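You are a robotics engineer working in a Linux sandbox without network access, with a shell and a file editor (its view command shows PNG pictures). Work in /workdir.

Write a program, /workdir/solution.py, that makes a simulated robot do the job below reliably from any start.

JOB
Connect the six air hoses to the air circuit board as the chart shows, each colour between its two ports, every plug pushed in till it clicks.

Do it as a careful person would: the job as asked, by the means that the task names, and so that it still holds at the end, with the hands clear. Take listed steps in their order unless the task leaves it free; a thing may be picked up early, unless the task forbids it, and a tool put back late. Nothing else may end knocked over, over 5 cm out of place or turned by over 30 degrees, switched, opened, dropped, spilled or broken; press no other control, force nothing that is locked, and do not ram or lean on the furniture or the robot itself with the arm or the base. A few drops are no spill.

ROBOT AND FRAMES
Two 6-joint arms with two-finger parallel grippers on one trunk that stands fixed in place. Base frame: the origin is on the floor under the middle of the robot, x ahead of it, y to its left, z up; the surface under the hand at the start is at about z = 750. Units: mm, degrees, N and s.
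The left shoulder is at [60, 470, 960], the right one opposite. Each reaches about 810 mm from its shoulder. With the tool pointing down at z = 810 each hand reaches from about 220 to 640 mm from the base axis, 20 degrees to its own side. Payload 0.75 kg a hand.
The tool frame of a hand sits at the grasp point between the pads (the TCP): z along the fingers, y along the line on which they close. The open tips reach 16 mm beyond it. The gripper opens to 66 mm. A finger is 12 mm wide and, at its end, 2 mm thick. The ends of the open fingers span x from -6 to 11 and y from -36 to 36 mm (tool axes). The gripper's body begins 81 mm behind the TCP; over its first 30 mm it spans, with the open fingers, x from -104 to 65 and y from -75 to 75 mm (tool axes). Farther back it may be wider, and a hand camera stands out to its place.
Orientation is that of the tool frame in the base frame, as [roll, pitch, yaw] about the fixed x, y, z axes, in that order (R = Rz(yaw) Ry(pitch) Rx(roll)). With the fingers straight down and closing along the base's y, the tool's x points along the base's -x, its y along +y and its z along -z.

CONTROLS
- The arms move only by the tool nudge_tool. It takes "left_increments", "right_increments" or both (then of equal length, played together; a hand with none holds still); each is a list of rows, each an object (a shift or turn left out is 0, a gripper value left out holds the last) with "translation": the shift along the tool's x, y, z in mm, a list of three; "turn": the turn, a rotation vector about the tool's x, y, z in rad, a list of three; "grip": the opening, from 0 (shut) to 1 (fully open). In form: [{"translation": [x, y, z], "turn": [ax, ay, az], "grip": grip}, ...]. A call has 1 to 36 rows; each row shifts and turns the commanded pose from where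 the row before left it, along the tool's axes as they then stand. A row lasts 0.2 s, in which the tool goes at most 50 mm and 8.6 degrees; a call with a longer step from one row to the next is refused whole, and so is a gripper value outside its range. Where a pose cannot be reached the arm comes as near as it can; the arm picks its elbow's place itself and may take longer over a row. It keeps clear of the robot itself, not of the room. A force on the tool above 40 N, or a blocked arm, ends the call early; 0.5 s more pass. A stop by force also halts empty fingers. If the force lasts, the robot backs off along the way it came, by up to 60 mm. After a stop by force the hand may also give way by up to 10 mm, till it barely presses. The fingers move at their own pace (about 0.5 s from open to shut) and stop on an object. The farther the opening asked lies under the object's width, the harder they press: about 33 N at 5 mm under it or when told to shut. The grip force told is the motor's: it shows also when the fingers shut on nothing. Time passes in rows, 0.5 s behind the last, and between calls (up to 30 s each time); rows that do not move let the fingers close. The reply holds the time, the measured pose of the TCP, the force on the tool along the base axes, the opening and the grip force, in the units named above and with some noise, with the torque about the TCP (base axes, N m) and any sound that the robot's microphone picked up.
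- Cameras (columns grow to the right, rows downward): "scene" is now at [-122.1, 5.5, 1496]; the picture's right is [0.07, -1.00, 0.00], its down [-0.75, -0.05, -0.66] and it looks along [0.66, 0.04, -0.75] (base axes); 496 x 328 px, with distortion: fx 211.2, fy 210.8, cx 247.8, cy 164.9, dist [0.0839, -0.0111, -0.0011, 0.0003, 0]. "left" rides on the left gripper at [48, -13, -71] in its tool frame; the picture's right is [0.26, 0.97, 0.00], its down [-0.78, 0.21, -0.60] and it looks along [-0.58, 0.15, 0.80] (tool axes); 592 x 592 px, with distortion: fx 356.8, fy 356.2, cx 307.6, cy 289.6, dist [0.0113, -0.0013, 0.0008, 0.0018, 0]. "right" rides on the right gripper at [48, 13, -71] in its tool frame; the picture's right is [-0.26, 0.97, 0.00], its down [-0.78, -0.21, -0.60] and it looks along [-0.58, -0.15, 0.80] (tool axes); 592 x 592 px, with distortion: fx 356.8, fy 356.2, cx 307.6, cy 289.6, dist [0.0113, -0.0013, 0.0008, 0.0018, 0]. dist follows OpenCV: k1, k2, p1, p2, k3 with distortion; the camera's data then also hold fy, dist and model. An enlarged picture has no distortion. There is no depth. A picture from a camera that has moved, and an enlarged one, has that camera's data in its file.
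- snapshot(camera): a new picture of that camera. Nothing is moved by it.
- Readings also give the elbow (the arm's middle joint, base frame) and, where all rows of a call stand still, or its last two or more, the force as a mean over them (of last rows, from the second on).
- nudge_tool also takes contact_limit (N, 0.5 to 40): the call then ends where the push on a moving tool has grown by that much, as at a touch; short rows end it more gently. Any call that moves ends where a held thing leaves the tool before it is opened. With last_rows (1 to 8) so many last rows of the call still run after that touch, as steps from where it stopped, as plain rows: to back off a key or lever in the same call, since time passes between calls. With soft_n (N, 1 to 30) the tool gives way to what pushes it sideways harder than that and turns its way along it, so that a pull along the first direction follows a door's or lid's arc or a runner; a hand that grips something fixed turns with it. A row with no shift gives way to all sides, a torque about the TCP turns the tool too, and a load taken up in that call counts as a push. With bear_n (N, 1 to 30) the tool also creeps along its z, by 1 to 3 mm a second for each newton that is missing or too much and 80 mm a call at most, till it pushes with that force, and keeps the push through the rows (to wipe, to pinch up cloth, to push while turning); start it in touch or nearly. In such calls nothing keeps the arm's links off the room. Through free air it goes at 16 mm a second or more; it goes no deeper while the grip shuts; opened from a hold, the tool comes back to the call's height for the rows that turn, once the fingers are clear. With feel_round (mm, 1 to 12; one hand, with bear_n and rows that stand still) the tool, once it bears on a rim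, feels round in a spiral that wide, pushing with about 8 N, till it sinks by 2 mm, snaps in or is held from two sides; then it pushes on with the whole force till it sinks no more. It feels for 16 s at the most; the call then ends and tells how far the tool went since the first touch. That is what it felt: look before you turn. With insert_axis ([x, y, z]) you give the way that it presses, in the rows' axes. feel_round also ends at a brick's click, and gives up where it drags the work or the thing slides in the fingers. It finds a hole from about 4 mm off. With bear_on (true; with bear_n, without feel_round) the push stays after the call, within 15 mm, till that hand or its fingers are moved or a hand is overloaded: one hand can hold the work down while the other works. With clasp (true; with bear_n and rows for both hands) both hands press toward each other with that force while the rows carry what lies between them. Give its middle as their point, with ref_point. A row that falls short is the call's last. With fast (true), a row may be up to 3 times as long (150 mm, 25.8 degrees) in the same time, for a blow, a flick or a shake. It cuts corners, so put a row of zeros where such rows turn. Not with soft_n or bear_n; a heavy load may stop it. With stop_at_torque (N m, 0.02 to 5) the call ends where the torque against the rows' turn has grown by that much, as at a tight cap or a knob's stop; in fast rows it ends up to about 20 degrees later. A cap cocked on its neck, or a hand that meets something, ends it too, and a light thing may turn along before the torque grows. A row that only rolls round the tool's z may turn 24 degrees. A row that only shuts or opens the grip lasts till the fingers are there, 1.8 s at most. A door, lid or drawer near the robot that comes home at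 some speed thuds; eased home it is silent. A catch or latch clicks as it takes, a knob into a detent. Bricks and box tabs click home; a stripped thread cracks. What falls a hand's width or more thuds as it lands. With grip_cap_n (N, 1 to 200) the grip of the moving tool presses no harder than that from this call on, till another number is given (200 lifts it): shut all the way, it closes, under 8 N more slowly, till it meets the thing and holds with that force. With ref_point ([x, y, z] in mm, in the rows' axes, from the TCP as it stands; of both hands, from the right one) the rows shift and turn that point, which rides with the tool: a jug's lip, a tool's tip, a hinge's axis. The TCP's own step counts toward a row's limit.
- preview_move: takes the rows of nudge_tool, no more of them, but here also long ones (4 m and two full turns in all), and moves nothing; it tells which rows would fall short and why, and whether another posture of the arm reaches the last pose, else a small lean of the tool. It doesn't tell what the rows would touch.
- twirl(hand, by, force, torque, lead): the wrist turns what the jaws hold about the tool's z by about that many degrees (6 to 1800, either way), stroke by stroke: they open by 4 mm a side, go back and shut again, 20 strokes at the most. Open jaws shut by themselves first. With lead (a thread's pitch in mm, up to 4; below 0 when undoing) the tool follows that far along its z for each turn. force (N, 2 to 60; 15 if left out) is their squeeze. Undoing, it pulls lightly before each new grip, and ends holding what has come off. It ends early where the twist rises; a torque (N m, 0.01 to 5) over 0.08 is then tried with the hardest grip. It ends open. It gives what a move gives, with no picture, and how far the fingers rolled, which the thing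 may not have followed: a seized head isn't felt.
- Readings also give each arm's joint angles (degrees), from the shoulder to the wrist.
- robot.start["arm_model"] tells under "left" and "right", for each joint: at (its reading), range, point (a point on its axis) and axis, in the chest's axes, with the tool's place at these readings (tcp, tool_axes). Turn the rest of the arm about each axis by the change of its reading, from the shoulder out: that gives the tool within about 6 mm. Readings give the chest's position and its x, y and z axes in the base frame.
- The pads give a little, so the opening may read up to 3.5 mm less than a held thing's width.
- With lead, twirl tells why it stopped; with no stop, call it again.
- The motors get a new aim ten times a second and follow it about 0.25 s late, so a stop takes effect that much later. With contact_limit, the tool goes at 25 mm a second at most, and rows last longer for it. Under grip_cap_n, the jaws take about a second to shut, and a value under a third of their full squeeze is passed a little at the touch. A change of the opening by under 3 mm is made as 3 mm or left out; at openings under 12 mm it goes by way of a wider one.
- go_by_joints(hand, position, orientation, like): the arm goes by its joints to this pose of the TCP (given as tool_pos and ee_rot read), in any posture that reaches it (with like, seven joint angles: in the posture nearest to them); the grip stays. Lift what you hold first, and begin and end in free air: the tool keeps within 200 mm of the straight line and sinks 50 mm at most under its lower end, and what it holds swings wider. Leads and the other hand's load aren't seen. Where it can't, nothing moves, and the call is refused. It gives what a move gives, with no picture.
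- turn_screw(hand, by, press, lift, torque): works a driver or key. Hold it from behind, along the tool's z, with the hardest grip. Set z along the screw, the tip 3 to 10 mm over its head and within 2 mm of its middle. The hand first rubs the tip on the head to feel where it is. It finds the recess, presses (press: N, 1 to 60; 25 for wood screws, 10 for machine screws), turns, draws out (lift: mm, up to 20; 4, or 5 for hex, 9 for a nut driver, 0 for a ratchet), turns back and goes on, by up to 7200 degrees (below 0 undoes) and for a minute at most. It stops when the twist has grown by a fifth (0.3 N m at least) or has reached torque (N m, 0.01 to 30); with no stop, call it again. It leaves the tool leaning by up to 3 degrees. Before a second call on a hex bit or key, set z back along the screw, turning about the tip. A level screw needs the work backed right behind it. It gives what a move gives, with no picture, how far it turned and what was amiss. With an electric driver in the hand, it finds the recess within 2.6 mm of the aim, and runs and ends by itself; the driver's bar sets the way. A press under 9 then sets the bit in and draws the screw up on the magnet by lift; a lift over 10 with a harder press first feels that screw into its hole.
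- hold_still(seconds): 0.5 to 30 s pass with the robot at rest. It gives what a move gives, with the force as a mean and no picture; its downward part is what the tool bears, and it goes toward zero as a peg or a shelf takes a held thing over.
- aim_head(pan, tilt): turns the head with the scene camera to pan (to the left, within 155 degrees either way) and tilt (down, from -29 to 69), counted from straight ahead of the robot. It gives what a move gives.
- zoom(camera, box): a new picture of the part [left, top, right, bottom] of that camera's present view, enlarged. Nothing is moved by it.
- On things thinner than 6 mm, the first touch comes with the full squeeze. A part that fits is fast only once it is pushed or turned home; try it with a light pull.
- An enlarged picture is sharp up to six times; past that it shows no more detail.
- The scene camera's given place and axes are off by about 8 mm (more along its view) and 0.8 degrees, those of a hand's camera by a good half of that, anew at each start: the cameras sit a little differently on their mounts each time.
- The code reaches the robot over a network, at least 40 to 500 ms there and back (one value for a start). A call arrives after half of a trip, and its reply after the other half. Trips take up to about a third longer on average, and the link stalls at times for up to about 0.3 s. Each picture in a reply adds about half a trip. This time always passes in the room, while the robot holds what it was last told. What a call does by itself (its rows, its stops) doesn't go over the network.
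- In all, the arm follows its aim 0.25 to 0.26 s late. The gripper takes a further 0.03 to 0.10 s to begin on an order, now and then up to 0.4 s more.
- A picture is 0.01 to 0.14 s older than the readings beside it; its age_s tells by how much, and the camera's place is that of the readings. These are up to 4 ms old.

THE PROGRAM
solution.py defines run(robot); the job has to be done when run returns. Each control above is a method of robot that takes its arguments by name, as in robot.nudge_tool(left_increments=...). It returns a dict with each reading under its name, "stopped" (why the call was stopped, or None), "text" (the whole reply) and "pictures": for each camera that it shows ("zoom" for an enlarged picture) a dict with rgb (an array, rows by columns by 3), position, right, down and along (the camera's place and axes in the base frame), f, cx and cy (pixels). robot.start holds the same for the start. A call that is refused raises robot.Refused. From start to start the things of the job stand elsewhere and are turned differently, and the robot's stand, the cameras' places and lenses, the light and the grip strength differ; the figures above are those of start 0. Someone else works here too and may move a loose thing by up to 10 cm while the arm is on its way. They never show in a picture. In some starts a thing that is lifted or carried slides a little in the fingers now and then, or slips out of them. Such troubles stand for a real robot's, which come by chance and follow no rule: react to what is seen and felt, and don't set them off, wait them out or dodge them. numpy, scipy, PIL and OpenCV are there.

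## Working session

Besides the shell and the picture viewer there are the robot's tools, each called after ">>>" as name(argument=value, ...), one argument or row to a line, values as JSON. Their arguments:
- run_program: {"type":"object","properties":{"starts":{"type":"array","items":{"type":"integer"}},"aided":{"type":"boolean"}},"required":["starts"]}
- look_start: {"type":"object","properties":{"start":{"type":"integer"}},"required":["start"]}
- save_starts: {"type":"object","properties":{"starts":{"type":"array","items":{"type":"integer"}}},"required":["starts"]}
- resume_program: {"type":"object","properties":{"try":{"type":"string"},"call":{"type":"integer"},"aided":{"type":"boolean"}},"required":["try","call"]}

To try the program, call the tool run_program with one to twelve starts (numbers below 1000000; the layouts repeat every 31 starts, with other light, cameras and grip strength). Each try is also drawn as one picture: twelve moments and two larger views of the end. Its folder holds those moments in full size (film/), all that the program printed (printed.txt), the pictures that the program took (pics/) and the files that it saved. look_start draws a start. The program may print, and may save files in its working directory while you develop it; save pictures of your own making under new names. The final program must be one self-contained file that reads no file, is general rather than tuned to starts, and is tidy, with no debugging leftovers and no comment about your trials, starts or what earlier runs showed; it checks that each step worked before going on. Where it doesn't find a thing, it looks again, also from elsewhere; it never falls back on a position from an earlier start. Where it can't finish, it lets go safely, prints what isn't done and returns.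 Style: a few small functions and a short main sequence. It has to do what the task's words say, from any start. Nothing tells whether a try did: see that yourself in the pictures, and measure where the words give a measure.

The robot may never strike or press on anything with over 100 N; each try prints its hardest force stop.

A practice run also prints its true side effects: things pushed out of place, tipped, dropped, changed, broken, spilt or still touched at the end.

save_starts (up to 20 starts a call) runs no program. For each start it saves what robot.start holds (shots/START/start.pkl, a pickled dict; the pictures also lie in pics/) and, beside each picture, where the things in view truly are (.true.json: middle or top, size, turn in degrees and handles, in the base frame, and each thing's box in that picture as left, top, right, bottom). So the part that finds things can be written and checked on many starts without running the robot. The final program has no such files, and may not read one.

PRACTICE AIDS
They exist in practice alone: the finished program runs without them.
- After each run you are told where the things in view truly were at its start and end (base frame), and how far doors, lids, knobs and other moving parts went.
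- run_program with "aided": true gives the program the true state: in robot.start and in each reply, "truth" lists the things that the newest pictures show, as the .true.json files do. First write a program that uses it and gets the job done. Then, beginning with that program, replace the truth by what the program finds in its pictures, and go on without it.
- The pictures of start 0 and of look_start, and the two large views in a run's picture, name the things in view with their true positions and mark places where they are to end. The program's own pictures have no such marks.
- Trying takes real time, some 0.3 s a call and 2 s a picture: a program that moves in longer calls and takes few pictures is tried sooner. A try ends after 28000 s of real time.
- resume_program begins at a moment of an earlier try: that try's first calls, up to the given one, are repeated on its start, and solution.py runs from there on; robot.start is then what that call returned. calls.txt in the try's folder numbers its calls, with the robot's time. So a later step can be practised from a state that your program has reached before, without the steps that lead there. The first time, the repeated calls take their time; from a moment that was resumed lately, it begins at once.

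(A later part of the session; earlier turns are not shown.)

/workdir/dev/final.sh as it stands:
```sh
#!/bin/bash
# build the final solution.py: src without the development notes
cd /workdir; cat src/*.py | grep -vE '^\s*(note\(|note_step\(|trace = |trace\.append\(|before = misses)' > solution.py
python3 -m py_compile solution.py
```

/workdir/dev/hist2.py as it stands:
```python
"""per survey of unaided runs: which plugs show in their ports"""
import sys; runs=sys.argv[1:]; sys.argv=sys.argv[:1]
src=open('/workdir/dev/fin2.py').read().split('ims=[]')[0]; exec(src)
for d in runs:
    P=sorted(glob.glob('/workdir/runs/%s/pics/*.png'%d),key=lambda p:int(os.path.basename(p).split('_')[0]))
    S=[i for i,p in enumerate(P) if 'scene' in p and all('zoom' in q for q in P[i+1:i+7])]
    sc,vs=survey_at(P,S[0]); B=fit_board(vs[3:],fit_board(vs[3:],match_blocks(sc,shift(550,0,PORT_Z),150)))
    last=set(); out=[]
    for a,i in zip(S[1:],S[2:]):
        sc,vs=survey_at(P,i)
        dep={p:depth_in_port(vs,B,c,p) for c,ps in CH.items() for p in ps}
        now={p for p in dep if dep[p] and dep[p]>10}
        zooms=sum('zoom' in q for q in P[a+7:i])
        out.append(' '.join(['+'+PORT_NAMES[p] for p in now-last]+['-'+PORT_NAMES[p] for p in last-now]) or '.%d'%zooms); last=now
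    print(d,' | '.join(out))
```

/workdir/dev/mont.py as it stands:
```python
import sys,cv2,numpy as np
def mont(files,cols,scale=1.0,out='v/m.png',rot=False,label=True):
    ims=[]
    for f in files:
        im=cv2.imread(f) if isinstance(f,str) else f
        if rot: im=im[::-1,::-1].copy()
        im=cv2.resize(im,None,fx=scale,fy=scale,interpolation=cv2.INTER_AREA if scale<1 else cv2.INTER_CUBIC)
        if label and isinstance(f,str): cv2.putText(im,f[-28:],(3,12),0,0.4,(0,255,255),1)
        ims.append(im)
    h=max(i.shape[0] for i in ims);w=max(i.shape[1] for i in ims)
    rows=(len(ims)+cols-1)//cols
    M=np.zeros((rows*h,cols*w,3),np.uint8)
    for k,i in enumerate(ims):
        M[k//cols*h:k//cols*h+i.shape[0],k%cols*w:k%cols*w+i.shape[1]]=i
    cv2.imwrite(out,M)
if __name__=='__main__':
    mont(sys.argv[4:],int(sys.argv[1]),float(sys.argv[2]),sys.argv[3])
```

View /workdir/v/m.png

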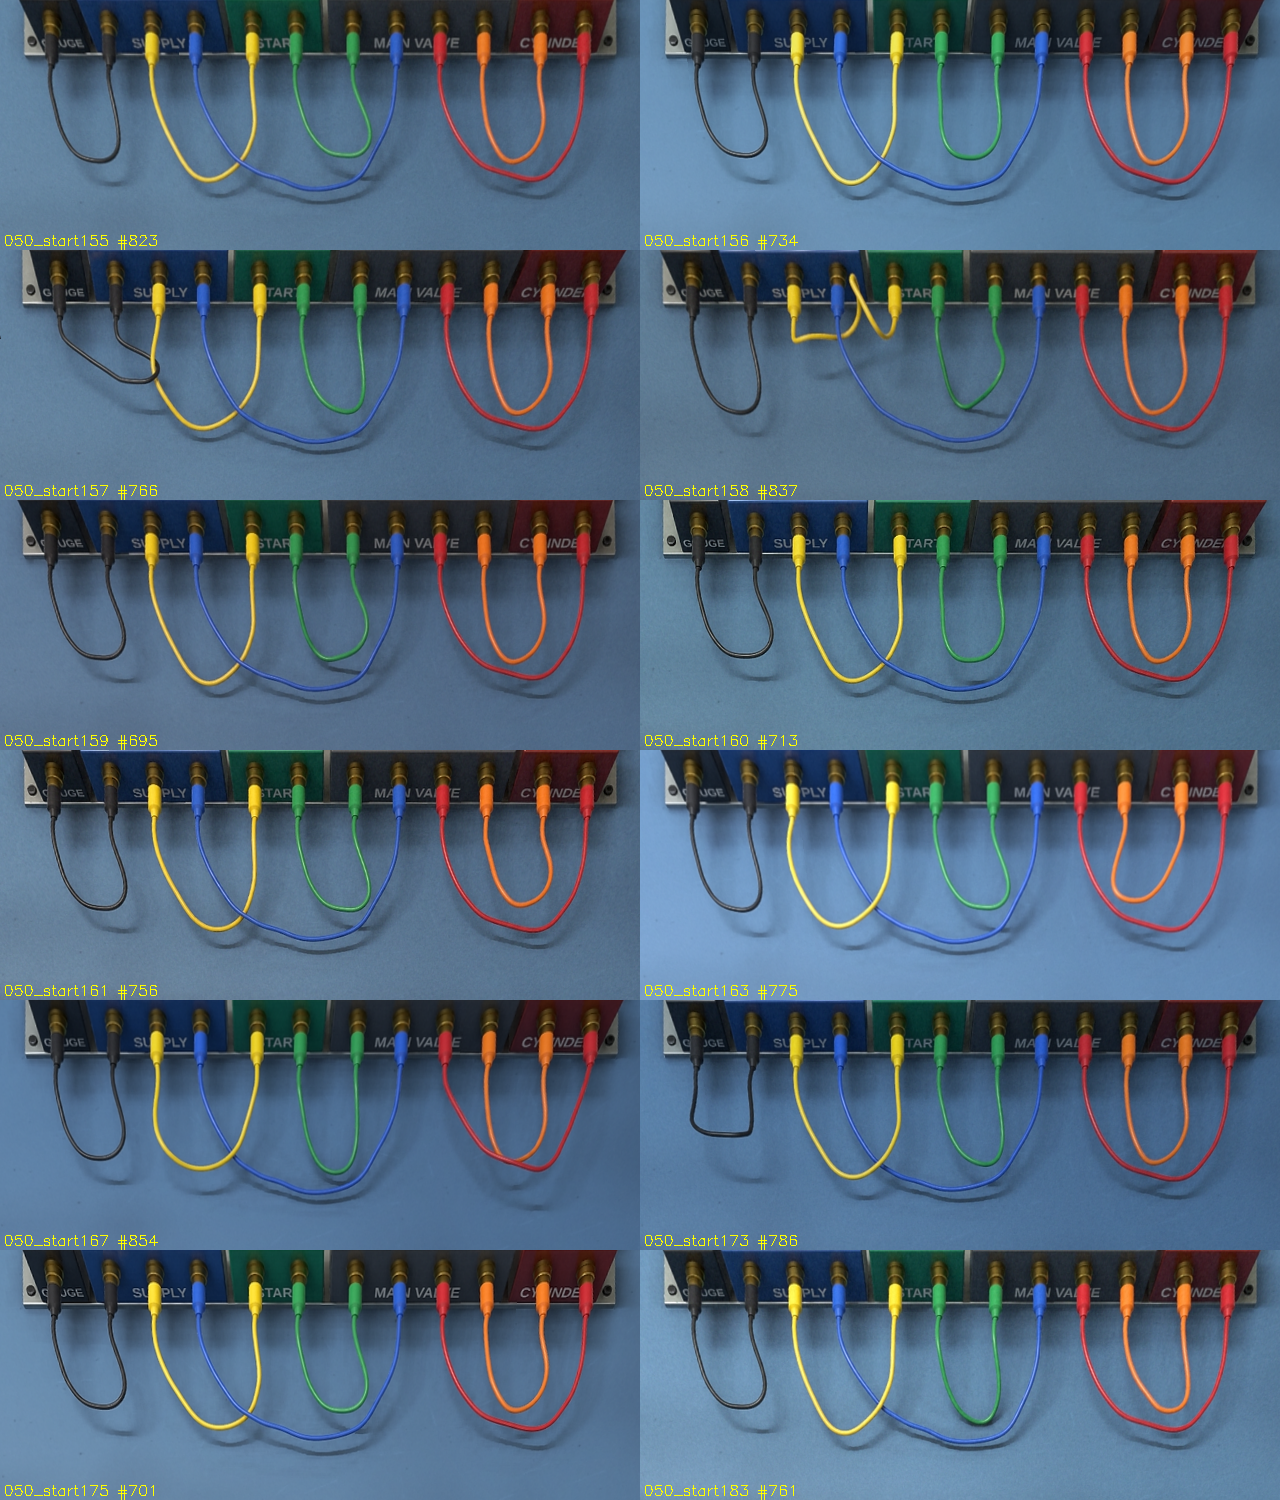

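```bash
cd /workdir && dev/final.sh && cmp solution.py runs/049_start140/solution.py && echo identical; grep -nE 'open\(|pickle|truth|print\(|#' solution.py | grep -v -- '-----' | cut -c1-170; head -8 solution.py; tail -42 solution.py
```

```text
identical
19:# The board's frame: origin amid the port mouths, x into the ports, y to the left, z up.
223:# By how many degrees its aim has to lead each joint when it turns back and forth.
226:MARGIN = np.array([20, 15, 25, 60, 15, 22])            # beyond the easy range of each joint
227:STIFFNESS = np.array([2.6, 4, 5, 0.8, 1.5, 0.3])       # N m per degree
240:        self.error = np.zeros(15)       # of the six joints, the shoulder's place and the camera's mount
321:        if norm((self.command - self.read)[:3, 3]) > 55:       # so far off, the robot would drop the aim itself
410:FINGERTIP = (8, 0, 15.3)        # the lowest corner, with the hand tipped forward
427:# A plug's frame: origin at its tip, x along it toward the tip.
474:# Patches on and beside a plug, each rated by its shares of the plug's colour, brass and mat, plus a constant.
583:LOOSE_DEPTH = 8.0       # of a plug that is in its port but has not clicked; one that has is 5 mm deeper
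584:# In a job, `seated` tells for each port whose plug has clicked how deep that plug first showed in it.
678:            play = 1.5 if len(job.seated) == len(PORTS) else 5      # what has slid out a little is seen to last
739:SKEWS = (0, -28, 28)        # closing fingers turn a plug that lies on the mat by this much
768:    awkward = ((turns / (11 if on_mat(plug) else 16, 13)) ** 2).sum(1)      # on the mat, a lean makes the hold shallow
973:    for place in ((14, 0), (22, 20), (75, 20)) if holding(arm) else ():      # backward, from under other hoses
1127:        print("Not done: no hose is connected, as the board or its chart could not be made out.")
1139:    print("Not done: no plug has clicked in " + ", ".join(left) if left else "All six hoses are connected.")
"""Connects the six air hoses to the air circuit board as its chart shows.

The head camera finds the board, reads the chart and, before each step, shows where the plugs are. In a step one
hand takes a plug, sights it and its port from close by, and pushes it in till it clicks and bears a light pull.
"""
import collections
import contextlib
import itertools
    return home


# ---------------------------------------------------------------- the job

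MOST_STEPS = 48


def next_step(robot, job):
    """Looks at the table and plans a step, for a hose that is begun before any other; None where none is left."""
    views = survey(robot, job.rise)[1]
    ends, paints = open_ends(job, views + job.close_views), map_paints(views)
    if len(job.seated) == len(PORTS):
        return None
    begun = [colour for colour, ports in job.chart.items() if len(job.seated.keys() & ports) == 1]
    step = plan(job, paints, ends, begun or COLOURS)
    if step is None:
        step = plan(job, paints, open_ends(job, views + search_by_hand(job.arms)), begun or COLOURS)
    if step is None and begun:
        step = lift_clear(job, paints, begun[0]) or plan(job, paints, ends, COLOURS)
    return step


def run(robot):
    arms = [Arm(robot, side) for side in ("left", "right")]
    for arm in arms:
        park(arm)
    found = find_board(robot)
    if not (found and all(calibrate_at_board(arm, found[0]) or calibrate_at_board(arm, found[0]) for arm in arms)):
        print("Not done: no hose is connected, as the board or its chart could not be made out.")
        return
    job = Job(arms, *found, {}, [], [])
    for count in itertools.count():
        step = next_step(robot, job)
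        if step is None or count == MOST_STEPS:
            break
        if carry_out(job, step):
            job.seated[step.port] = None
        else:
            job.failed.append(step)
    left = [name for port, name in enumerate(PORT_NAMES) if port not in job.seated]
    print("Not done: no plug has clicked in " + ", ".join(left) if left else "All six hoses are connected.")
```

>>> run_program(
  starts=[3101,3103,3105,3107,3108,3109,3110,3111,3113,3114,3115,3120],
  aided=false,
)

```text
start 3101: the program ran to its end; ended at 790 s after 719 calls; force stops 0; side effects: none; picture: runs/051_start3101/film.png
truly, at the start (base frame, mm): green air hose middle [247.0, 45.0, 753.0]; green hose plug middle [244.0, 166.0, 756.0], turned -172.0 degrees; green hose plug middle [250.0, -76.0, 756.0], turned -119.0 degrees; orange air hose middle [428.0, -240.0, 753.0]; orange hose plug middle [371.0, -133.0, 756.0], turned -162.0 degrees; orange hose plug middle [481.0, -348.0, 756.0], turned -163.0 degrees; red air hose middle [369.0, -42.0, 753.0]; red hose plug middle [383.0, 114.0, 756.0], turned 176.0 degrees; red hose plug middle [361.0, -197.0, 756.0], turned -2.0 degrees; black air hose middle [353.0, 86.0, 753.0]; black hose plug middle [387.0, 202.0, 756.0], turned 170.0 degrees; black hose plug middle [318.0, -30.0, 756.0], turned -90.0 degrees; blue air hose middle [434.0, -110.0, 754.0]; blue hose plug middle [445.0, 70.0, 756.0], turned 174.0 degrees; blue hose plug middle [407.0, -289.0, 756.0], turned -103.0 degrees; yellow air hose middle [475.0, 98.0, 753.0]
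truly, at the end (base frame, mm): green air hose middle [479.0, -67.0, 787.0]; green hose plug middle [547.0, -94.0, 792.0], turned -66.0 degrees; orange air hose middle [479.0, -249.0, 788.0]; orange hose plug middle [547.0, -220.0, 792.0], turned 122.0 degrees; orange hose plug middle [547.0, -274.0, 792.0], turned -72.0 degrees; red air hose middle [468.0, -250.0, 782.0]; red hose plug middle [547.0, -178.0, 792.0], turned -36.0 degrees; red hose plug middle [547.0, -316.0, 792.0], turned 101.0 degrees; black air hose middle [480.0, 162.0, 786.0]; black hose plug middle [547.0, 196.0, 792.0], turned 35.0 degrees; black hose plug middle [547.0, 141.0, 792.0], turned -98.0 degrees; blue air hose middle [462.0, -42.0, 779.0]; blue hose plug middle [547.0, 58.0, 792.0], turned -92.0 degrees; blue hose plug middle [547.0, -136.0, 792.0], turned -132.0 degrees; yellow air hose middle [472.0, 49.0, 781.0]; yellow hose plug middle [547.0, 100.0, 792.0], turned -116.0 degrees
All six hoses are connected.

start 3103: the program ran to its end; ended at 783 s after 706 calls; force stops 0; side effects: none; picture: runs/051_start3103/film.png
truly, at the start (base frame, mm): green air hose middle [324.0, 223.0, 753.0]; green hose plug middle [382.0, 330.0, 756.0], turned 158.0 degrees; green hose plug middle [267.0, 117.0, 756.0], turned -148.0 degrees; orange air hose middle [265.0, -183.0, 753.0]; orange hose plug middle [272.0, -63.0, 756.0], turned -14.0 degrees; orange hose plug middle [255.0, -304.0, 756.0], turned 180.0 degrees; red air hose middle [294.0, -151.0, 753.0]; red hose plug middle [293.0, 5.0, 756.0], turned 177.0 degrees; red hose plug middle [295.0, -307.0, 756.0], turned 143.0 degrees; black air hose middle [494.0, 225.0, 754.0]; black hose plug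 middle [463.0, 339.0, 756.0], turned 23.0 degrees; black hose plug middle [483.0, 107.0, 756.0], turned 165.0 degrees; blue air hose middle [401.0, -57.0, 753.0]; blue hose plug middle [394.0, 124.0, 756.0], turned -178.0 degrees; blue hose plug middle [409.0, -238.0, 756.0], turned -179.0 degrees; yellow air hose middle [469.0, 67.0, 753.0]
truly, at the end (base frame, mm): green air hose middle [433.0, -23.0, 782.0]; green hose plug middle [497.0, 11.0, 792.0], turned -89.0 degrees; green hose plug middle [497.0, -43.0, 792.0], turned 81.0 degrees; orange air hose middle [429.0, -199.0, 787.0]; orange hose plug middle [496.0, -170.0, 792.0], turned 120.0 degrees; orange hose plug middle [497.0, -224.0, 792.0], turned 96.0 degrees; red air hose middle [418.0, -201.0, 781.0]; red hose plug middle [497.0, -266.0, 792.0], turned -167.0 degrees; black air hose middle [429.0, 214.0, 787.0]; blue air hose middle [412.0, 7.0, 777.0]; blue hose plug middle [497.0, 107.0, 792.0], turned -91.0 degrees; blue hose plug middle [497.0, -86.0, 792.0], turned -83.0 degrees; yellow air hose middle [463.0, 101.0, 801.0]; yellow hose plug middle [497.0, 53.0, 792.0], turned 91.0 degrees; red sample lipstick middle [318.0, -439.0, 789.0], turned -90.0 degrees; purple sample lipstick middle [374.0, -439.0, 789.0], turned -90.0 degrees
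All six hoses are connected.

start 3105: the program ran to its end; ended at 813 s after 696 calls; force stops 1, the hardest at 46 N; side effects: none; picture: runs/051_start3105/film.png
truly, at the start (base frame, mm): green air hose middle [262.0, 79.0, 753.0]; green hose plug middle [272.0, 199.0, 756.0], turned -178.0 degrees; green hose plug middle [253.0, -42.0, 756.0], turned -98.0 degrees; orange hose plug middle [216.0, -301.0, 756.0], turned -178.0 degrees; red air hose middle [311.0, -241.0, 753.0]; red hose plug middle [293.0, -86.0, 756.0], turned 174.0 degrees; red hose plug middle [330.0, -396.0, 756.0], turned 154.0 degrees; black air hose middle [265.0, -76.0, 753.0]; black hose plug middle [297.0, 40.0, 756.0], turned 163.0 degrees; black hose plug middle [240.0, -195.0, 756.0], turned 168.0 degrees; blue air hose middle [346.0, -48.0, 753.0]; blue hose plug middle [368.0, 131.0, 756.0], turned 170.0 degrees; blue hose plug middle [340.0, -228.0, 756.0], turned -179.0 degrees; yellow air hose middle [452.0, -43.0, 753.0]; yellow hose plug middle [460.0, 98.0, 756.0], turned -1.0 degrees; yellow hose plug middle [444.0, -184.0, 756.0], turned 176.0 degrees
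truly, at the end (base frame, mm): green air hose middle [429.0, -117.0, 787.0]; green hose plug middle [497.0, -144.0, 792.0], turned -90.0 degrees; orange air hose middle [429.0, -297.0, 787.0]; orange hose plug middle [497.0, -269.0, 792.0], turned -101.0 degrees; orange hose plug middle [497.0, -324.0, 792.0], turned -90.0 degrees; red air hose middle [418.0, -300.0, 782.0]; red hose plug middle [497.0, -227.0, 792.0], turned 91.0 degrees; red hose plug middle [497.0, -366.0, 792.0], turned 94.0 degrees; black air hose middle [431.0, 111.0, 785.0]; black hose plug middle [497.0, 146.0, 792.0], turned -99.0 degrees; black hose plug middle [497.0, 92.0, 792.0], turned 42.0 degrees; blue air hose middle [412.0, -93.0, 778.0]; blue hose plug middle [497.0, 8.0, 792.0], turned -91.0 degrees; blue hose plug middle [497.0, -186.0, 792.0], turned -123.0 degrees; yellow air hose middle [422.0, -1.0, 780.0]; yellow hose plug middle [497.0, 50.0, 792.0], turned -90.0 degrees
All six hoses are connected.

start 3107: the program ran to its end; ended at 904 s after 797 calls; force stops 0; side effects: none; picture: runs/051_start3107/film.png
truly, at the start (base frame, mm): green air hose middle [261.0, 236.0, 753.0]; green hose plug middle [211.0, 346.0, 756.0], turned -150.0 degrees; green hose plug middle [310.0, 125.0, 756.0], turned -96.0 degrees; orange air hose middle [302.0, -141.0, 753.0]; orange hose plug middle [279.0, -22.0, 756.0], turned 10.0 degrees; orange hose plug middle [327.0, -259.0, 756.0], turned -168.0 degrees; red air hose middle [262.0, -27.0, 753.0]; red hose plug middle [254.0, 129.0, 756.0], turned 174.0 degrees; red hose plug middle [272.0, -182.0, 756.0], turned 170.0 degrees; black air hose middle [415.0, 227.0, 753.0]; black hose plug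 middle [419.0, 348.0, 756.0], turned -175.0 degrees; black hose plug middle [410.0, 107.0, 756.0], turned -122.0 degrees; blue air hose middle [444.0, -143.0, 753.0]; blue hose plug middle [439.0, 38.0, 756.0], turned -179.0 degrees; blue hose plug middle [450.0, -324.0, 756.0], turned -180.0 degrees; yellow air hose middle [468.0, 91.0, 753.0]
truly, at the end (base frame, mm): green air hose middle [429.0, -16.0, 787.0]; green hose plug middle [497.0, -43.0, 792.0], turned 89.0 degrees; orange air hose middle [429.0, -198.0, 786.0]; orange hose plug middle [497.0, -170.0, 792.0], turned -100.0 degrees; orange hose plug middle [497.0, -224.0, 792.0], turned -143.0 degrees; red air hose middle [418.0, -200.0, 783.0]; red hose plug middle [497.0, -127.0, 792.0], turned -97.0 degrees; red hose plug middle [497.0, -266.0, 792.0], turned 154.0 degrees; black air hose middle [430.0, 213.0, 788.0]; blue air hose middle [411.0, 7.0, 779.0]; blue hose plug middle [496.0, 108.0, 792.0], turned -91.0 degrees; blue hose plug middle [497.0, -86.0, 792.0], turned -44.0 degrees; yellow air hose middle [422.0, 104.0, 781.0]; yellow hose plug middle [497.0, 53.0, 792.0], turned -93.0 degrees; red sample lipstick middle [318.0, -439.0, 789.0], turned -90.0 degrees; purple sample lipstick middle [374.0, -439.0, 789.0], turned -90.0 degrees
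All six hoses are connected.

start 3108: the program ran to its end; ended at 964 s after 842 calls; force stops 4, the hardest at 40 N; side effects: none; picture: runs/051_start3108/film.png
truly, at the start (base frame, mm): green air hose middle [379.0, 318.0, 753.0]; green hose plug middle [440.0, 422.0, 756.0], turned 156.0 degrees; green hose plug middle [317.0, 214.0, 756.0], turned -150.0 degrees; orange air hose middle [293.0, -55.0, 755.0]; orange hose plug middle [310.0, 64.0, 756.0], turned -114.0 degrees; orange hose plug middle [259.0, -171.0, 756.0], turned 179.0 degrees; red air hose middle [286.0, -20.0, 753.0]; red hose plug middle [248.0, 131.0, 756.0], turned 173.0 degrees; red hose plug middle [329.0, -170.0, 756.0], turned 162.0 degrees; black air hose middle [515.0, 252.0, 753.0]; black hose plug middle [522.0, 373.0, 756.0], turned -177.0 degrees; black hose plug middle [508.0, 132.0, 756.0], turned -123.0 degrees; blue air hose middle [474.0, -73.0, 753.0]; blue hose plug middle [423.0, 101.0, 756.0], turned -70.0 degrees; blue hose plug middle [523.0, -247.0, 756.0], turned -166.0 degrees; yellow air hose middle [436.0, 75.0, 753.0]
truly, at the end (base frame, mm): green air hose middle [483.0, 25.0, 778.0]; green hose plug middle [547.0, 61.0, 792.0], turned -77.0 degrees; green hose plug middle [547.0, 6.0, 792.0], turned -90.0 degrees; orange air hose middle [479.0, -144.0, 791.0]; orange hose plug middle [547.0, -119.0, 792.0], turned -91.0 degrees; orange hose plug middle [547.0, -174.0, 792.0], turned -89.0 degrees; red air hose middle [468.0, -151.0, 782.0]; red hose plug middle [547.0, -216.0, 792.0], turned 161.0 degrees; black air hose middle [492.0, 255.0, 811.0]; black hose plug middle [547.0, 296.0, 792.0], turned 127.0 degrees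; black hose plug middle [547.0, 241.0, 792.0], turned -71.0 degrees; blue air hose middle [461.0, 63.0, 783.0]; blue hose plug middle [547.0, 157.0, 792.0], turned -90.0 degrees; blue hose plug middle [547.0, -36.0, 792.0], turned -91.0 degrees; yellow air hose middle [475.0, 147.0, 777.0]; yellow hose plug middle [547.0, 200.0, 792.0], turned 90.0 degrees
All six hoses are connected.

start 3109: the program ran to its end; ended at 803 s after 699 calls; force stops 0; side effects: none; picture: runs/051_start3109/film.png
truly, at the start (base frame, mm): green air hose middle [244.0, 295.0, 753.0]; green hose plug middle [221.0, 414.0, 756.0], turned -163.0 degrees; green hose plug middle [266.0, 176.0, 756.0], turned -109.0 degrees; orange air hose middle [230.0, -77.0, 753.0]; orange hose plug middle [238.0, 44.0, 756.0], turned -15.0 degrees; orange hose plug middle [221.0, -197.0, 756.0], turned 180.0 degrees; red air hose middle [290.0, 13.0, 753.0]; red hose plug middle [308.0, 168.0, 756.0], turned 170.0 degrees; red hose plug middle [271.0, -142.0, 756.0], turned 135.0 degrees; black air hose middle [332.0, 206.0, 753.0]; black hose plug middle [323.0, 326.0, 756.0], turned -169.0 degrees; black hose plug middle [340.0, 85.0, 756.0], turned -117.0 degrees; blue air hose middle [389.0, -55.0, 753.0]; blue hose plug middle [371.0, 125.0, 756.0], turned -175.0 degrees; blue hose plug middle [407.0, -235.0, 756.0], turned -176.0 degrees; yellow air hose middle [464.0, 160.0, 753.0]
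truly, at the end (base frame, mm): green air hose middle [432.0, 26.0, 783.0]; green hose plug middle [497.0, 61.0, 792.0], turned -94.0 degrees; green hose plug middle [497.0, 6.0, 792.0], turned 87.0 degrees; orange air hose middle [429.0, -148.0, 787.0]; orange hose plug middle [497.0, -119.0, 792.0], turned -96.0 degrees; orange hose plug middle [497.0, -174.0, 792.0], turned -87.0 degrees; red air hose middle [418.0, -151.0, 783.0]; red hose plug middle [497.0, -78.0, 792.0], turned -93.0 degrees; red hose plug middle [497.0, -216.0, 792.0], turned -85.0 degrees; black air hose middle [431.0, 263.0, 787.0]; black hose plug middle [497.0, 296.0, 792.0], turned 93.0 degrees; black hose plug middle [497.0, 242.0, 793.0], turned 45.0 degrees; blue air hose middle [411.0, 58.0, 780.0]; blue hose plug middle [497.0, 158.0, 792.0], turned -93.0 degrees; blue hose plug middle [497.0, -35.0, 792.0], turned -92.0 degrees; yellow air hose middle [422.0, 149.0, 782.0]
All six hoses are connected.

start 3110: the program ran to its end; ended at 862 s after 697 calls; force stops 0; side effects: none; picture: runs/051_start3110/film.png
truly, at the start (base frame, mm): green air hose middle [285.0, 226.0, 753.0]; green hose plug middle [323.0, 341.0, 756.0], turned 168.0 degrees; green hose plug middle [246.0, 111.0, 756.0], turned -139.0 degrees; orange air hose middle [307.0, -124.0, 753.0]; orange hose plug middle [312.0, -3.0, 756.0], turned -13.0 degrees; orange hose plug middle [301.0, -245.0, 756.0], turned -179.0 degrees; red air hose middle [319.0, -19.0, 753.0]; red hose plug middle [307.0, 137.0, 756.0], turned -179.0 degrees; red hose plug middle [331.0, -175.0, 756.0], turned 148.0 degrees; black air hose middle [388.0, 121.0, 753.0]; black hose plug middle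 [396.0, 242.0, 756.0], turned -175.0 degrees; black hose plug middle [379.0, 0.0, 756.0], turned 175.0 degrees; blue air hose middle [483.0, -55.0, 756.0]; blue hose plug middle [384.0, 89.0, 760.0], turned 50.0 degrees; blue hose plug middle [534.0, -227.0, 756.0], turned -168.0 degrees; yellow air hose middle [456.0, 129.0, 753.0]
truly, at the end (base frame, mm): green air hose middle [481.0, 37.0, 783.0]; green hose plug middle [547.0, 61.0, 792.0], turned 92.0 degrees; green hose plug middle [547.0, 6.0, 792.0], turned -93.0 degrees; orange air hose middle [479.0, -148.0, 788.0]; orange hose plug middle [547.0, -174.0, 792.0], turned -64.0 degrees; red air hose middle [468.0, -151.0, 783.0]; red hose plug middle [547.0, -78.0, 792.0], turned -91.0 degrees; red hose plug middle [547.0, -216.0, 792.0], turned -81.0 degrees; black air hose middle [481.0, 261.0, 784.0]; blue air hose middle [462.0, 58.0, 778.0]; blue hose plug middle [547.0, 158.0, 792.0], turned -91.0 degrees; blue hose plug middle [547.0, -36.0, 792.0], turned -89.0 degrees; yellow air hose middle [471.0, 150.0, 784.0]; yellow hose plug middle [547.0, 103.0, 792.0], turned -88.0 degrees; red sample lipstick middle [368.0, -389.0, 789.0], turned -90.0 degrees; green sample lipstick middle [340.0, -445.0, 789.0], turned -90.0 degrees
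All six hoses are connected.

start 3111: the program ran to its end; ended at 921 s after 706 calls; force stops 2, the hardest at 54 N; side effects: none; picture: runs/051_start3111/film.png
truly, at the start (base frame, mm): green air hose middle [258.0, 131.0, 753.0]; green hose plug middle [260.0, 252.0, 756.0], turned -174.0 degrees; green hose plug middle [256.0, 10.0, 756.0], turned -121.0 degrees; orange air hose middle [214.0, -211.0, 753.0]; orange hose plug middle [217.0, -332.0, 756.0], turned -174.0 degrees; red air hose middle [295.0, -161.0, 753.0]; red hose plug middle [291.0, -5.0, 756.0], turned 178.0 degrees; red hose plug middle [298.0, -317.0, 756.0], turned 158.0 degrees; black air hose middle [362.0, 115.0, 753.0]; black hose plug middle [394.0, 232.0, 756.0], turned 171.0 degrees; black hose plug middle [329.0, -2.0, 756.0], turned -135.0 degrees; blue air hose middle [413.0, -174.0, 753.0]; blue hose plug middle [368.0, 1.0, 756.0], turned -166.0 degrees; blue hose plug middle [457.0, -349.0, 756.0], turned -167.0 degrees; yellow air hose middle [442.0, -65.0, 753.0]; yellow hose plug middle [420.0, 74.0, 756.0], turned 11.0 degrees
truly, at the end (base frame, mm): green air hose middle [429.0, -117.0, 787.0]; green hose plug middle [497.0, -89.0, 792.0], turned -116.0 degrees; green hose plug middle [497.0, -144.0, 792.0], turned -80.0 degrees; orange air hose middle [429.0, -298.0, 787.0]; orange hose plug middle [497.0, -269.0, 792.0], turned -93.0 degrees; orange hose plug middle [497.0, -324.0, 792.0], turned -95.0 degrees; red air hose middle [418.0, -301.0, 783.0]; red hose plug middle [497.0, -228.0, 792.0], turned -103.0 degrees; red hose plug middle [497.0, -366.0, 792.0], turned 89.0 degrees; black air hose middle [430.0, 112.0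, 787.0]; black hose plug middle [497.0, 146.0, 792.0], turned 151.0 degrees; black hose plug middle [497.0, 91.0, 792.0], turned 83.0 degrees; blue air hose middle [413.0, -93.0, 775.0]; blue hose plug middle [497.0, 7.0, 792.0], turned -88.0 degrees; blue hose plug middle [497.0, -186.0, 792.0], turned 164.0 degrees; yellow air hose middle [422.0, -1.0, 782.0]
All six hoses are connected.

start 3113: the program ran to its end; ended at 840 s after 718 calls; force stops 2, the hardest at 42 N; side effects: none; picture: runs/051_start3113/film.png
truly, at the start (base frame, mm): green air hose middle [303.0, 343.0, 753.0]; green hose plug middle [308.0, 464.0, 756.0], turned -175.0 degrees; green hose plug middle [297.0, 222.0, 756.0], turned -81.0 degrees; orange air hose middle [342.0, -75.0, 753.0]; orange hose plug middle [332.0, 46.0, 756.0], turned -6.0 degrees; orange hose plug middle [351.0, -196.0, 756.0], turned -171.0 degrees; red air hose middle [308.0, -15.0, 753.0]; red hose plug middle [302.0, 141.0, 756.0], turned 179.0 degrees; red hose plug middle [313.0, -171.0, 756.0], turned 159.0 degrees; black air hose middle [264.0, 188.0, 753.0]; black hose plug middle [288.0, 307.0, 756.0], turned -18.0 degrees; black hose plug middle [239.0, 70.0, 756.0], turned -147.0 degrees; blue air hose middle [416.0, 58.0, 753.0]; blue hose plug middle [367.0, 233.0, 756.0], turned -165.0 degrees; blue hose plug middle [464.0, -116.0, 756.0], turned -166.0 degrees; yellow air hose middle [465.0, 103.0, 753.0]
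truly, at the end (base frame, mm): green air hose middle [433.0, 79.0, 785.0]; green hose plug middle [497.0, 111.0, 792.0], turned 90.0 degrees; green hose plug middle [497.0, 57.0, 792.0], turned 88.0 degrees; orange air hose middle [429.0, -100.0, 788.0]; orange hose plug middle [497.0, -124.0, 792.0], turned -50.0 degrees; red air hose middle [418.0, -101.0, 782.0]; red hose plug middle [497.0, -28.0, 792.0], turned -91.0 degrees; red hose plug middle [497.0, -166.0, 792.0], turned -101.0 degrees; black air hose middle [432.0, 313.0, 782.0]; blue air hose middle [411.0, 109.0, 781.0]; blue hose plug middle [497.0, 208.0, 792.0], turned -90.0 degrees; blue hose plug middle [497.0, 14.0, 792.0], turned -89.0 degrees; yellow air hose middle [422.0, 197.0, 783.0]; yellow hose plug middle [497.0, 153.0, 792.0], turned -89.0 degrees; yellow sample lipstick middle [346.0, -395.0, 789.0], turned -90.0 degrees; green sample lipstick middle [290.0, -395.0, 789.0], turned -90.0 degrees
All six hoses are connected.

start 3114: the program ran to its end; ended at 887 s after 732 calls; force stops 0; side effects: none; picture: runs/051_start3114/film.png
truly, at the start (base frame, mm): green air hose middle [240.0, 74.0, 753.0]; green hose plug middle [281.0, 188.0, 756.0], turned 167.0 degrees; orange air hose middle [252.0, -98.0, 753.0]; orange hose plug middle [252.0, 23.0, 756.0], turned -11.0 degrees; orange hose plug middle [250.0, -219.0, 756.0], turned -177.0 degrees; red air hose middle [343.0, -220.0, 753.0]; red hose plug middle [304.0, -69.0, 756.0], turned -169.0 degrees; red hose plug middle [380.0, -372.0, 756.0], turned 176.0 degrees; black air hose middle [368.0, 205.0, 753.0]; black hose plug middle [404.0, 320.0, 756.0], turned 168.0 degrees; black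 hose plug middle [330.0, 90.0, 756.0], turned -173.0 degrees; blue air hose middle [361.0, -32.0, 753.0]; blue hose plug middle [366.0, 149.0, 756.0], turned 178.0 degrees; blue hose plug middle [355.0, -213.0, 756.0], turned 177.0 degrees; yellow air hose middle [437.0, 59.0, 753.0]; yellow hose plug middle [461.0, 198.0, 756.0], turned -7.0 degrees
truly, at the end (base frame, mm): green air hose middle [432.0, -74.0, 783.0]; green hose plug middle [497.0, -39.0, 792.0], turned -91.0 degrees; green hose plug middle [497.0, -93.0, 792.0], turned 88.0 degrees; orange air hose middle [428.0, -249.0, 788.0]; orange hose plug middle [497.0, -220.0, 793.0], turned 158.0 degrees; orange hose plug middle [497.0, -274.0, 792.0], turned -33.0 degrees; red air hose middle [419.0, -251.0, 778.0]; red hose plug middle [497.0, -178.0, 792.0], turned 97.0 degrees; red hose plug middle [497.0, -316.0, 792.0], turned 88.0 degrees; black air hose middle [430.0, 161.0, 786.0]; blue air hose middle [412.0, -42.0, 780.0]; blue hose plug middle [497.0, 58.0, 792.0], turned -92.0 degrees; blue hose plug middle [497.0, -136.0, 792.0], turned -27.0 degrees; yellow air hose middle [422.0, 48.0, 781.0]; yellow hose plug middle [497.0, 3.0, 792.0], turned -88.0 degrees; red sample lipstick middle [318.0, -489.0, 789.0], turned -90.0 degrees
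All six hoses are connected.

start 3115: the program ran to its end; ended at 998 s after 730 calls; force stops 1, the hardest at 44 N; side effects: none; picture: runs/051_start3115/film.png
truly, at the start (base frame, mm): green air hose middle [297.0, 277.0, 753.0]; green hose plug middle [337.0, 391.0, 756.0], turned 167.0 degrees; green hose plug middle [257.0, 163.0, 756.0], turned -139.0 degrees; orange air hose middle [265.0, -163.0, 753.0]; orange hose plug middle [301.0, -48.0, 756.0], turned -13.0 degrees; orange hose plug middle [235.0, -281.0, 756.0], turned 163.0 degrees; red air hose middle [248.0, -52.0, 755.0]; red hose plug middle [308.0, -196.0, 756.0], turned 24.0 degrees; black air hose middle [349.0, 182.0, 753.0]; black hose plug middle [353.0, 303.0, 756.0], turned 180.0 degrees; black hose plug middle [342.0, 61.0, 756.0], turned -179.0 degrees; blue air hose middle [358.0, -11.0, 754.0]; blue hose plug middle [434.0, 153.0, 756.0], turned -32.0 degrees; blue hose plug middle [321.0, -186.0, 756.0], turned 178.0 degrees; yellow air hose middle [447.0, 156.0, 753.0]; yellow hose plug middle [412.0, 292.0, 756.0], turned 14.0 degrees
truly, at the end (base frame, mm): green air hose middle [434.0, -23.0, 781.0]; green hose plug middle [497.0, 11.0, 792.0], turned -92.0 degrees; green hose plug middle [497.0, -43.0, 792.0], turned 87.0 degrees; orange air hose middle [429.0, -192.0, 789.0]; orange hose plug middle [497.0, -169.0, 792.0], turned 89.0 degrees; orange hose plug middle [497.0, -224.0, 792.0], turned 90.0 degrees; red air hose middle [418.0, -200.0, 783.0]; red hose plug middle [497.0, -128.0, 792.0], turned 91.0 degrees; red hose plug middle [497.0, -266.0, 792.0], turned 90.0 degrees; black air hose middle [430.0, 213.0, 788.0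]; black hose plug middle [497.0, 246.0, 792.0], turned -154.0 degrees; black hose plug middle [497.0, 192.0, 792.0], turned -102.0 degrees; blue air hose middle [412.0, 10.0, 775.0]; blue hose plug middle [497.0, 108.0, 792.0], turned -90.0 degrees; blue hose plug middle [497.0, -86.0, 792.0], turned -90.0 degrees; yellow air hose middle [422.0, 99.0, 781.0]
All six hoses are connected.

start 3120: the program ran to its end; ended at 1039 s after 704 calls; force stops 3, the hardest at 40 N; side effects: none; picture: runs/051_start3120/film.png
truly, at the start (base frame, mm): green air hose middle [377.0, 45.0, 753.0]; green hose plug middle [351.0, 163.0, 756.0], turned 39.0 degrees; green hose plug middle [402.0, -74.0, 756.0], turned -177.0 degrees; orange air hose middle [265.0, -114.0, 753.0]; orange hose plug middle [283.0, 5.0, 756.0], turned -19.0 degrees; orange hose plug middle [246.0, -234.0, 756.0], turned 175.0 degrees; red air hose middle [332.0, -32.0, 753.0]; red hose plug middle [317.0, 123.0, 756.0], turned -178.0 degrees; red hose plug middle [347.0, -188.0, 756.0], turned 162.0 degrees; black air hose middle [391.0, 201.0, 754.0]; black hose plug middle [424.0, 318.0, 756.0], turned -14.0 degrees; black hose plug middle [355.0, 86.0, 756.0], turned -110.0 degrees; blue air hose middle [426.0, 27.0, 753.0]; blue hose plug middle [446.0, 207.0, 756.0], turned 173.0 degrees; blue hose plug middle [406.0, -153.0, 756.0], turned 172.0 degrees; yellow air hose middle [504.0, 146.0, 753.0]
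truly, at the end (base frame, mm): green air hose middle [481.0, -23.0, 783.0]; green hose plug middle [547.0, 11.0, 792.0], turned -90.0 degrees; green hose plug middle [547.0, -43.0, 792.0], turned 87.0 degrees; orange air hose middle [479.0, -198.0, 787.0]; orange hose plug middle [547.0, -169.0, 792.0], turned -105.0 degrees; orange hose plug middle [547.0, -224.0, 792.0], turned -88.0 degrees; red air hose middle [468.0, -201.0, 782.0]; red hose plug middle [547.0, -128.0, 792.0], turned -85.0 degrees; red hose plug middle [547.0, -266.0, 792.0], turned -77.0 degrees; black air hose middle [480.0, 212.0, 788.0]; blue air hose middle [462.0, 8.0, 779.0]; blue hose plug middle [547.0, 107.0, 792.0], turned -99.0 degrees; blue hose plug middle [547.0, -86.0, 792.0], turned 139.0 degrees; yellow air hose middle [472.0, 100.0, 780.0]; yellow hose plug middle [547.0, 53.0, 792.0], turned -87.0 degrees; red sample lipstick middle [368.0, -439.0, 789.0], turned -90.0 degrees
All six hoses are connected.
```

```bash
cd /workdir && python3 dev/fin2.py $(ls runs | grep ^051); R=($(ls runs | grep ^051)); (python3 dev/hist2.py ${R[@]:0:6} & python3 dev/hist2.py ${R[@]:6}; wait); cmp solution.py runs/051_start3101/solution.py && echo same
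```

```text
051_start3101 12 steps G:12.2 1:12.5 2:13.8 3:12.2 IN:14.2 OUT:12.4 X:12.2 P:11.9 A:12.7 B:14.1 UP:13.8 DOWN:13.3
051_start3103 12 steps G:12.8 1:13.8 2:12.5 3:-- IN:13.2 OUT:12.1 X:12.7 P:12.2 A:13.0 B:13.2 UP:14.2 DOWN:12.5
051_start3105 12 steps G:12.5 1:12.8 2:13.5 3:12.7 IN:13.8 OUT:12.8 X:12.5 P:11.6 A:13.2 B:13.8 UP:14.1 DOWN:13.0
051_start3107 13 steps G:12.8 1:12.4 2:13.6 3:11.9 IN:12.7 OUT:13.0 X:12.5 P:12.5 A:13.0 B:12.8 UP:12.7 DOWN:12.4
051_start3108 14 steps G:12.5 1:13.0 2:14.1 3:12.5 IN:13.9 OUT:11.8 X:12.7 P:12.7 A:13.0 B:14.6 UP:14.7 DOWN:12.8
051_start3109 12 steps G:12.8 1:14.2 2:14.1 3:13.0 IN:14.6 OUT:12.5 X:12.7 P:12.7 A:13.2 B:13.8 UP:13.0 DOWN:13.3
051_start3110 12 steps G:13.0 1:13.0 2:13.9 3:12.5 IN:14.2 OUT:12.2 X:12.7 P:12.5 A:13.3 B:14.2 UP:14.1 DOWN:13.9
051_start3111 12 steps G:12.5 1:12.8 2:13.2 3:12.4 IN:13.3 OUT:12.8 X:12.8 P:12.2 A:13.5 B:14.4 UP:13.6 DOWN:13.3
051_start3113 12 steps G:13.2 1:13.5 2:13.8 3:12.7 IN:14.2 OUT:12.7 X:13.0 P:12.2 A:13.2 B:14.4 UP:14.2 DOWN:12.8
051_start3114 12 steps G:12.7 1:12.7 2:13.2 3:12.2 IN:13.9 OUT:11.7 X:11.7 P:12.2 A:12.8 B:13.5 UP:13.9 DOWN:13.0
051_start3115 12 steps G:12.7 1:12.8 2:13.9 3:12.8 IN:14.4 OUT:13.2 X:13.2 P:12.1 A:13.3 B:13.5 UP:13.6 DOWN:13.5
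051_start3120 12 steps G:12.5 1:13.0 2:13.2 3:12.7 IN:13.9 OUT:12.4 X:12.2 P:12.1 A:12.4 B:13.5 UP:14.2 DOWN:13.0
051_start3110 +P | +3 | +2 | +IN | +G | +1 | +DOWN | +A | +UP | +B | +OUT | +X
051_start3111 +P | +3 | +2 | +IN | +G | +1 | +DOWN | +A | +X | +OUT | +UP | +B
051_start3113 +2 | +IN | +P | +3 | +UP | +B | +DOWN | +A | +G | +1 | +OUT | +X
051_start3114 +2 | +IN | +G | +1 | +DOWN | +A | +P | +3 | +UP | +B | +OUT | +X
051_start3115 +3 | +P | +G | +1 | +2 | +IN | +OUT | +X | +DOWN | +A | +UP | +B
051_start3120 +2 | +IN | +G | +1 | +P | +3 | +OUT | +X | +DOWN | +A | +UP | +B
051_start3101 +2 | +IN | +P | +3 | +UP | +B | +G | +1 | +DOWN | +A | +X | +OUT
051_start3103 +G | +1 | +IN | +2 | +P | .1 | +OUT | +X | +DOWN | +A | +UP | +B
051_start3105 +IN | +2 | +P | +3 | +DOWN | +A | +G | +1 | +X | +OUT | +UP | +B
051_start3107 +2 | +IN | +G | +1 | +P | +3 | +UP | +B | +X | +OUT | +DOWN | +A | .1
051_start3108 +G | +1 | +3 | .1 | +P | +OUT | .2 | +X | +IN | +2 | +UP | +B | +DOWN | +A
051_start3109 +2 | +IN | +P | +3 | +G | +1 | +DOWN | +A | +OUT | +X | +UP | +B
same
```

View /workdir/v/m.png

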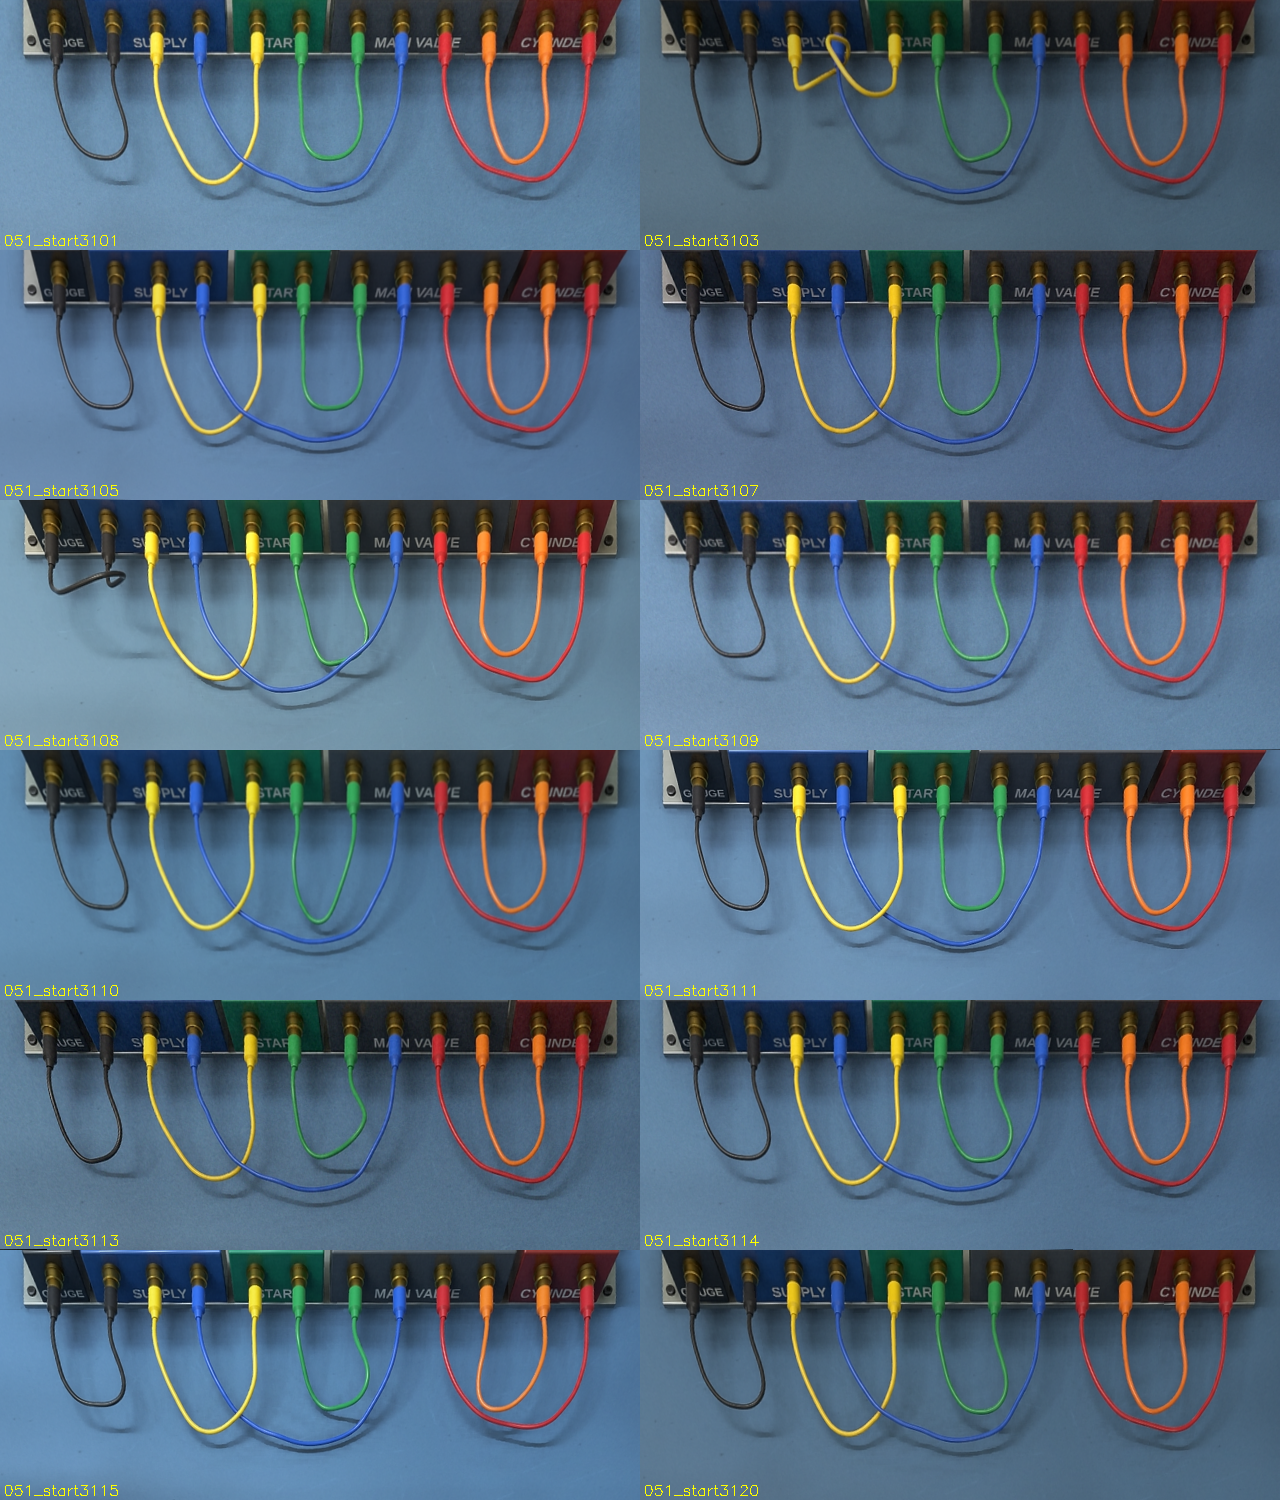

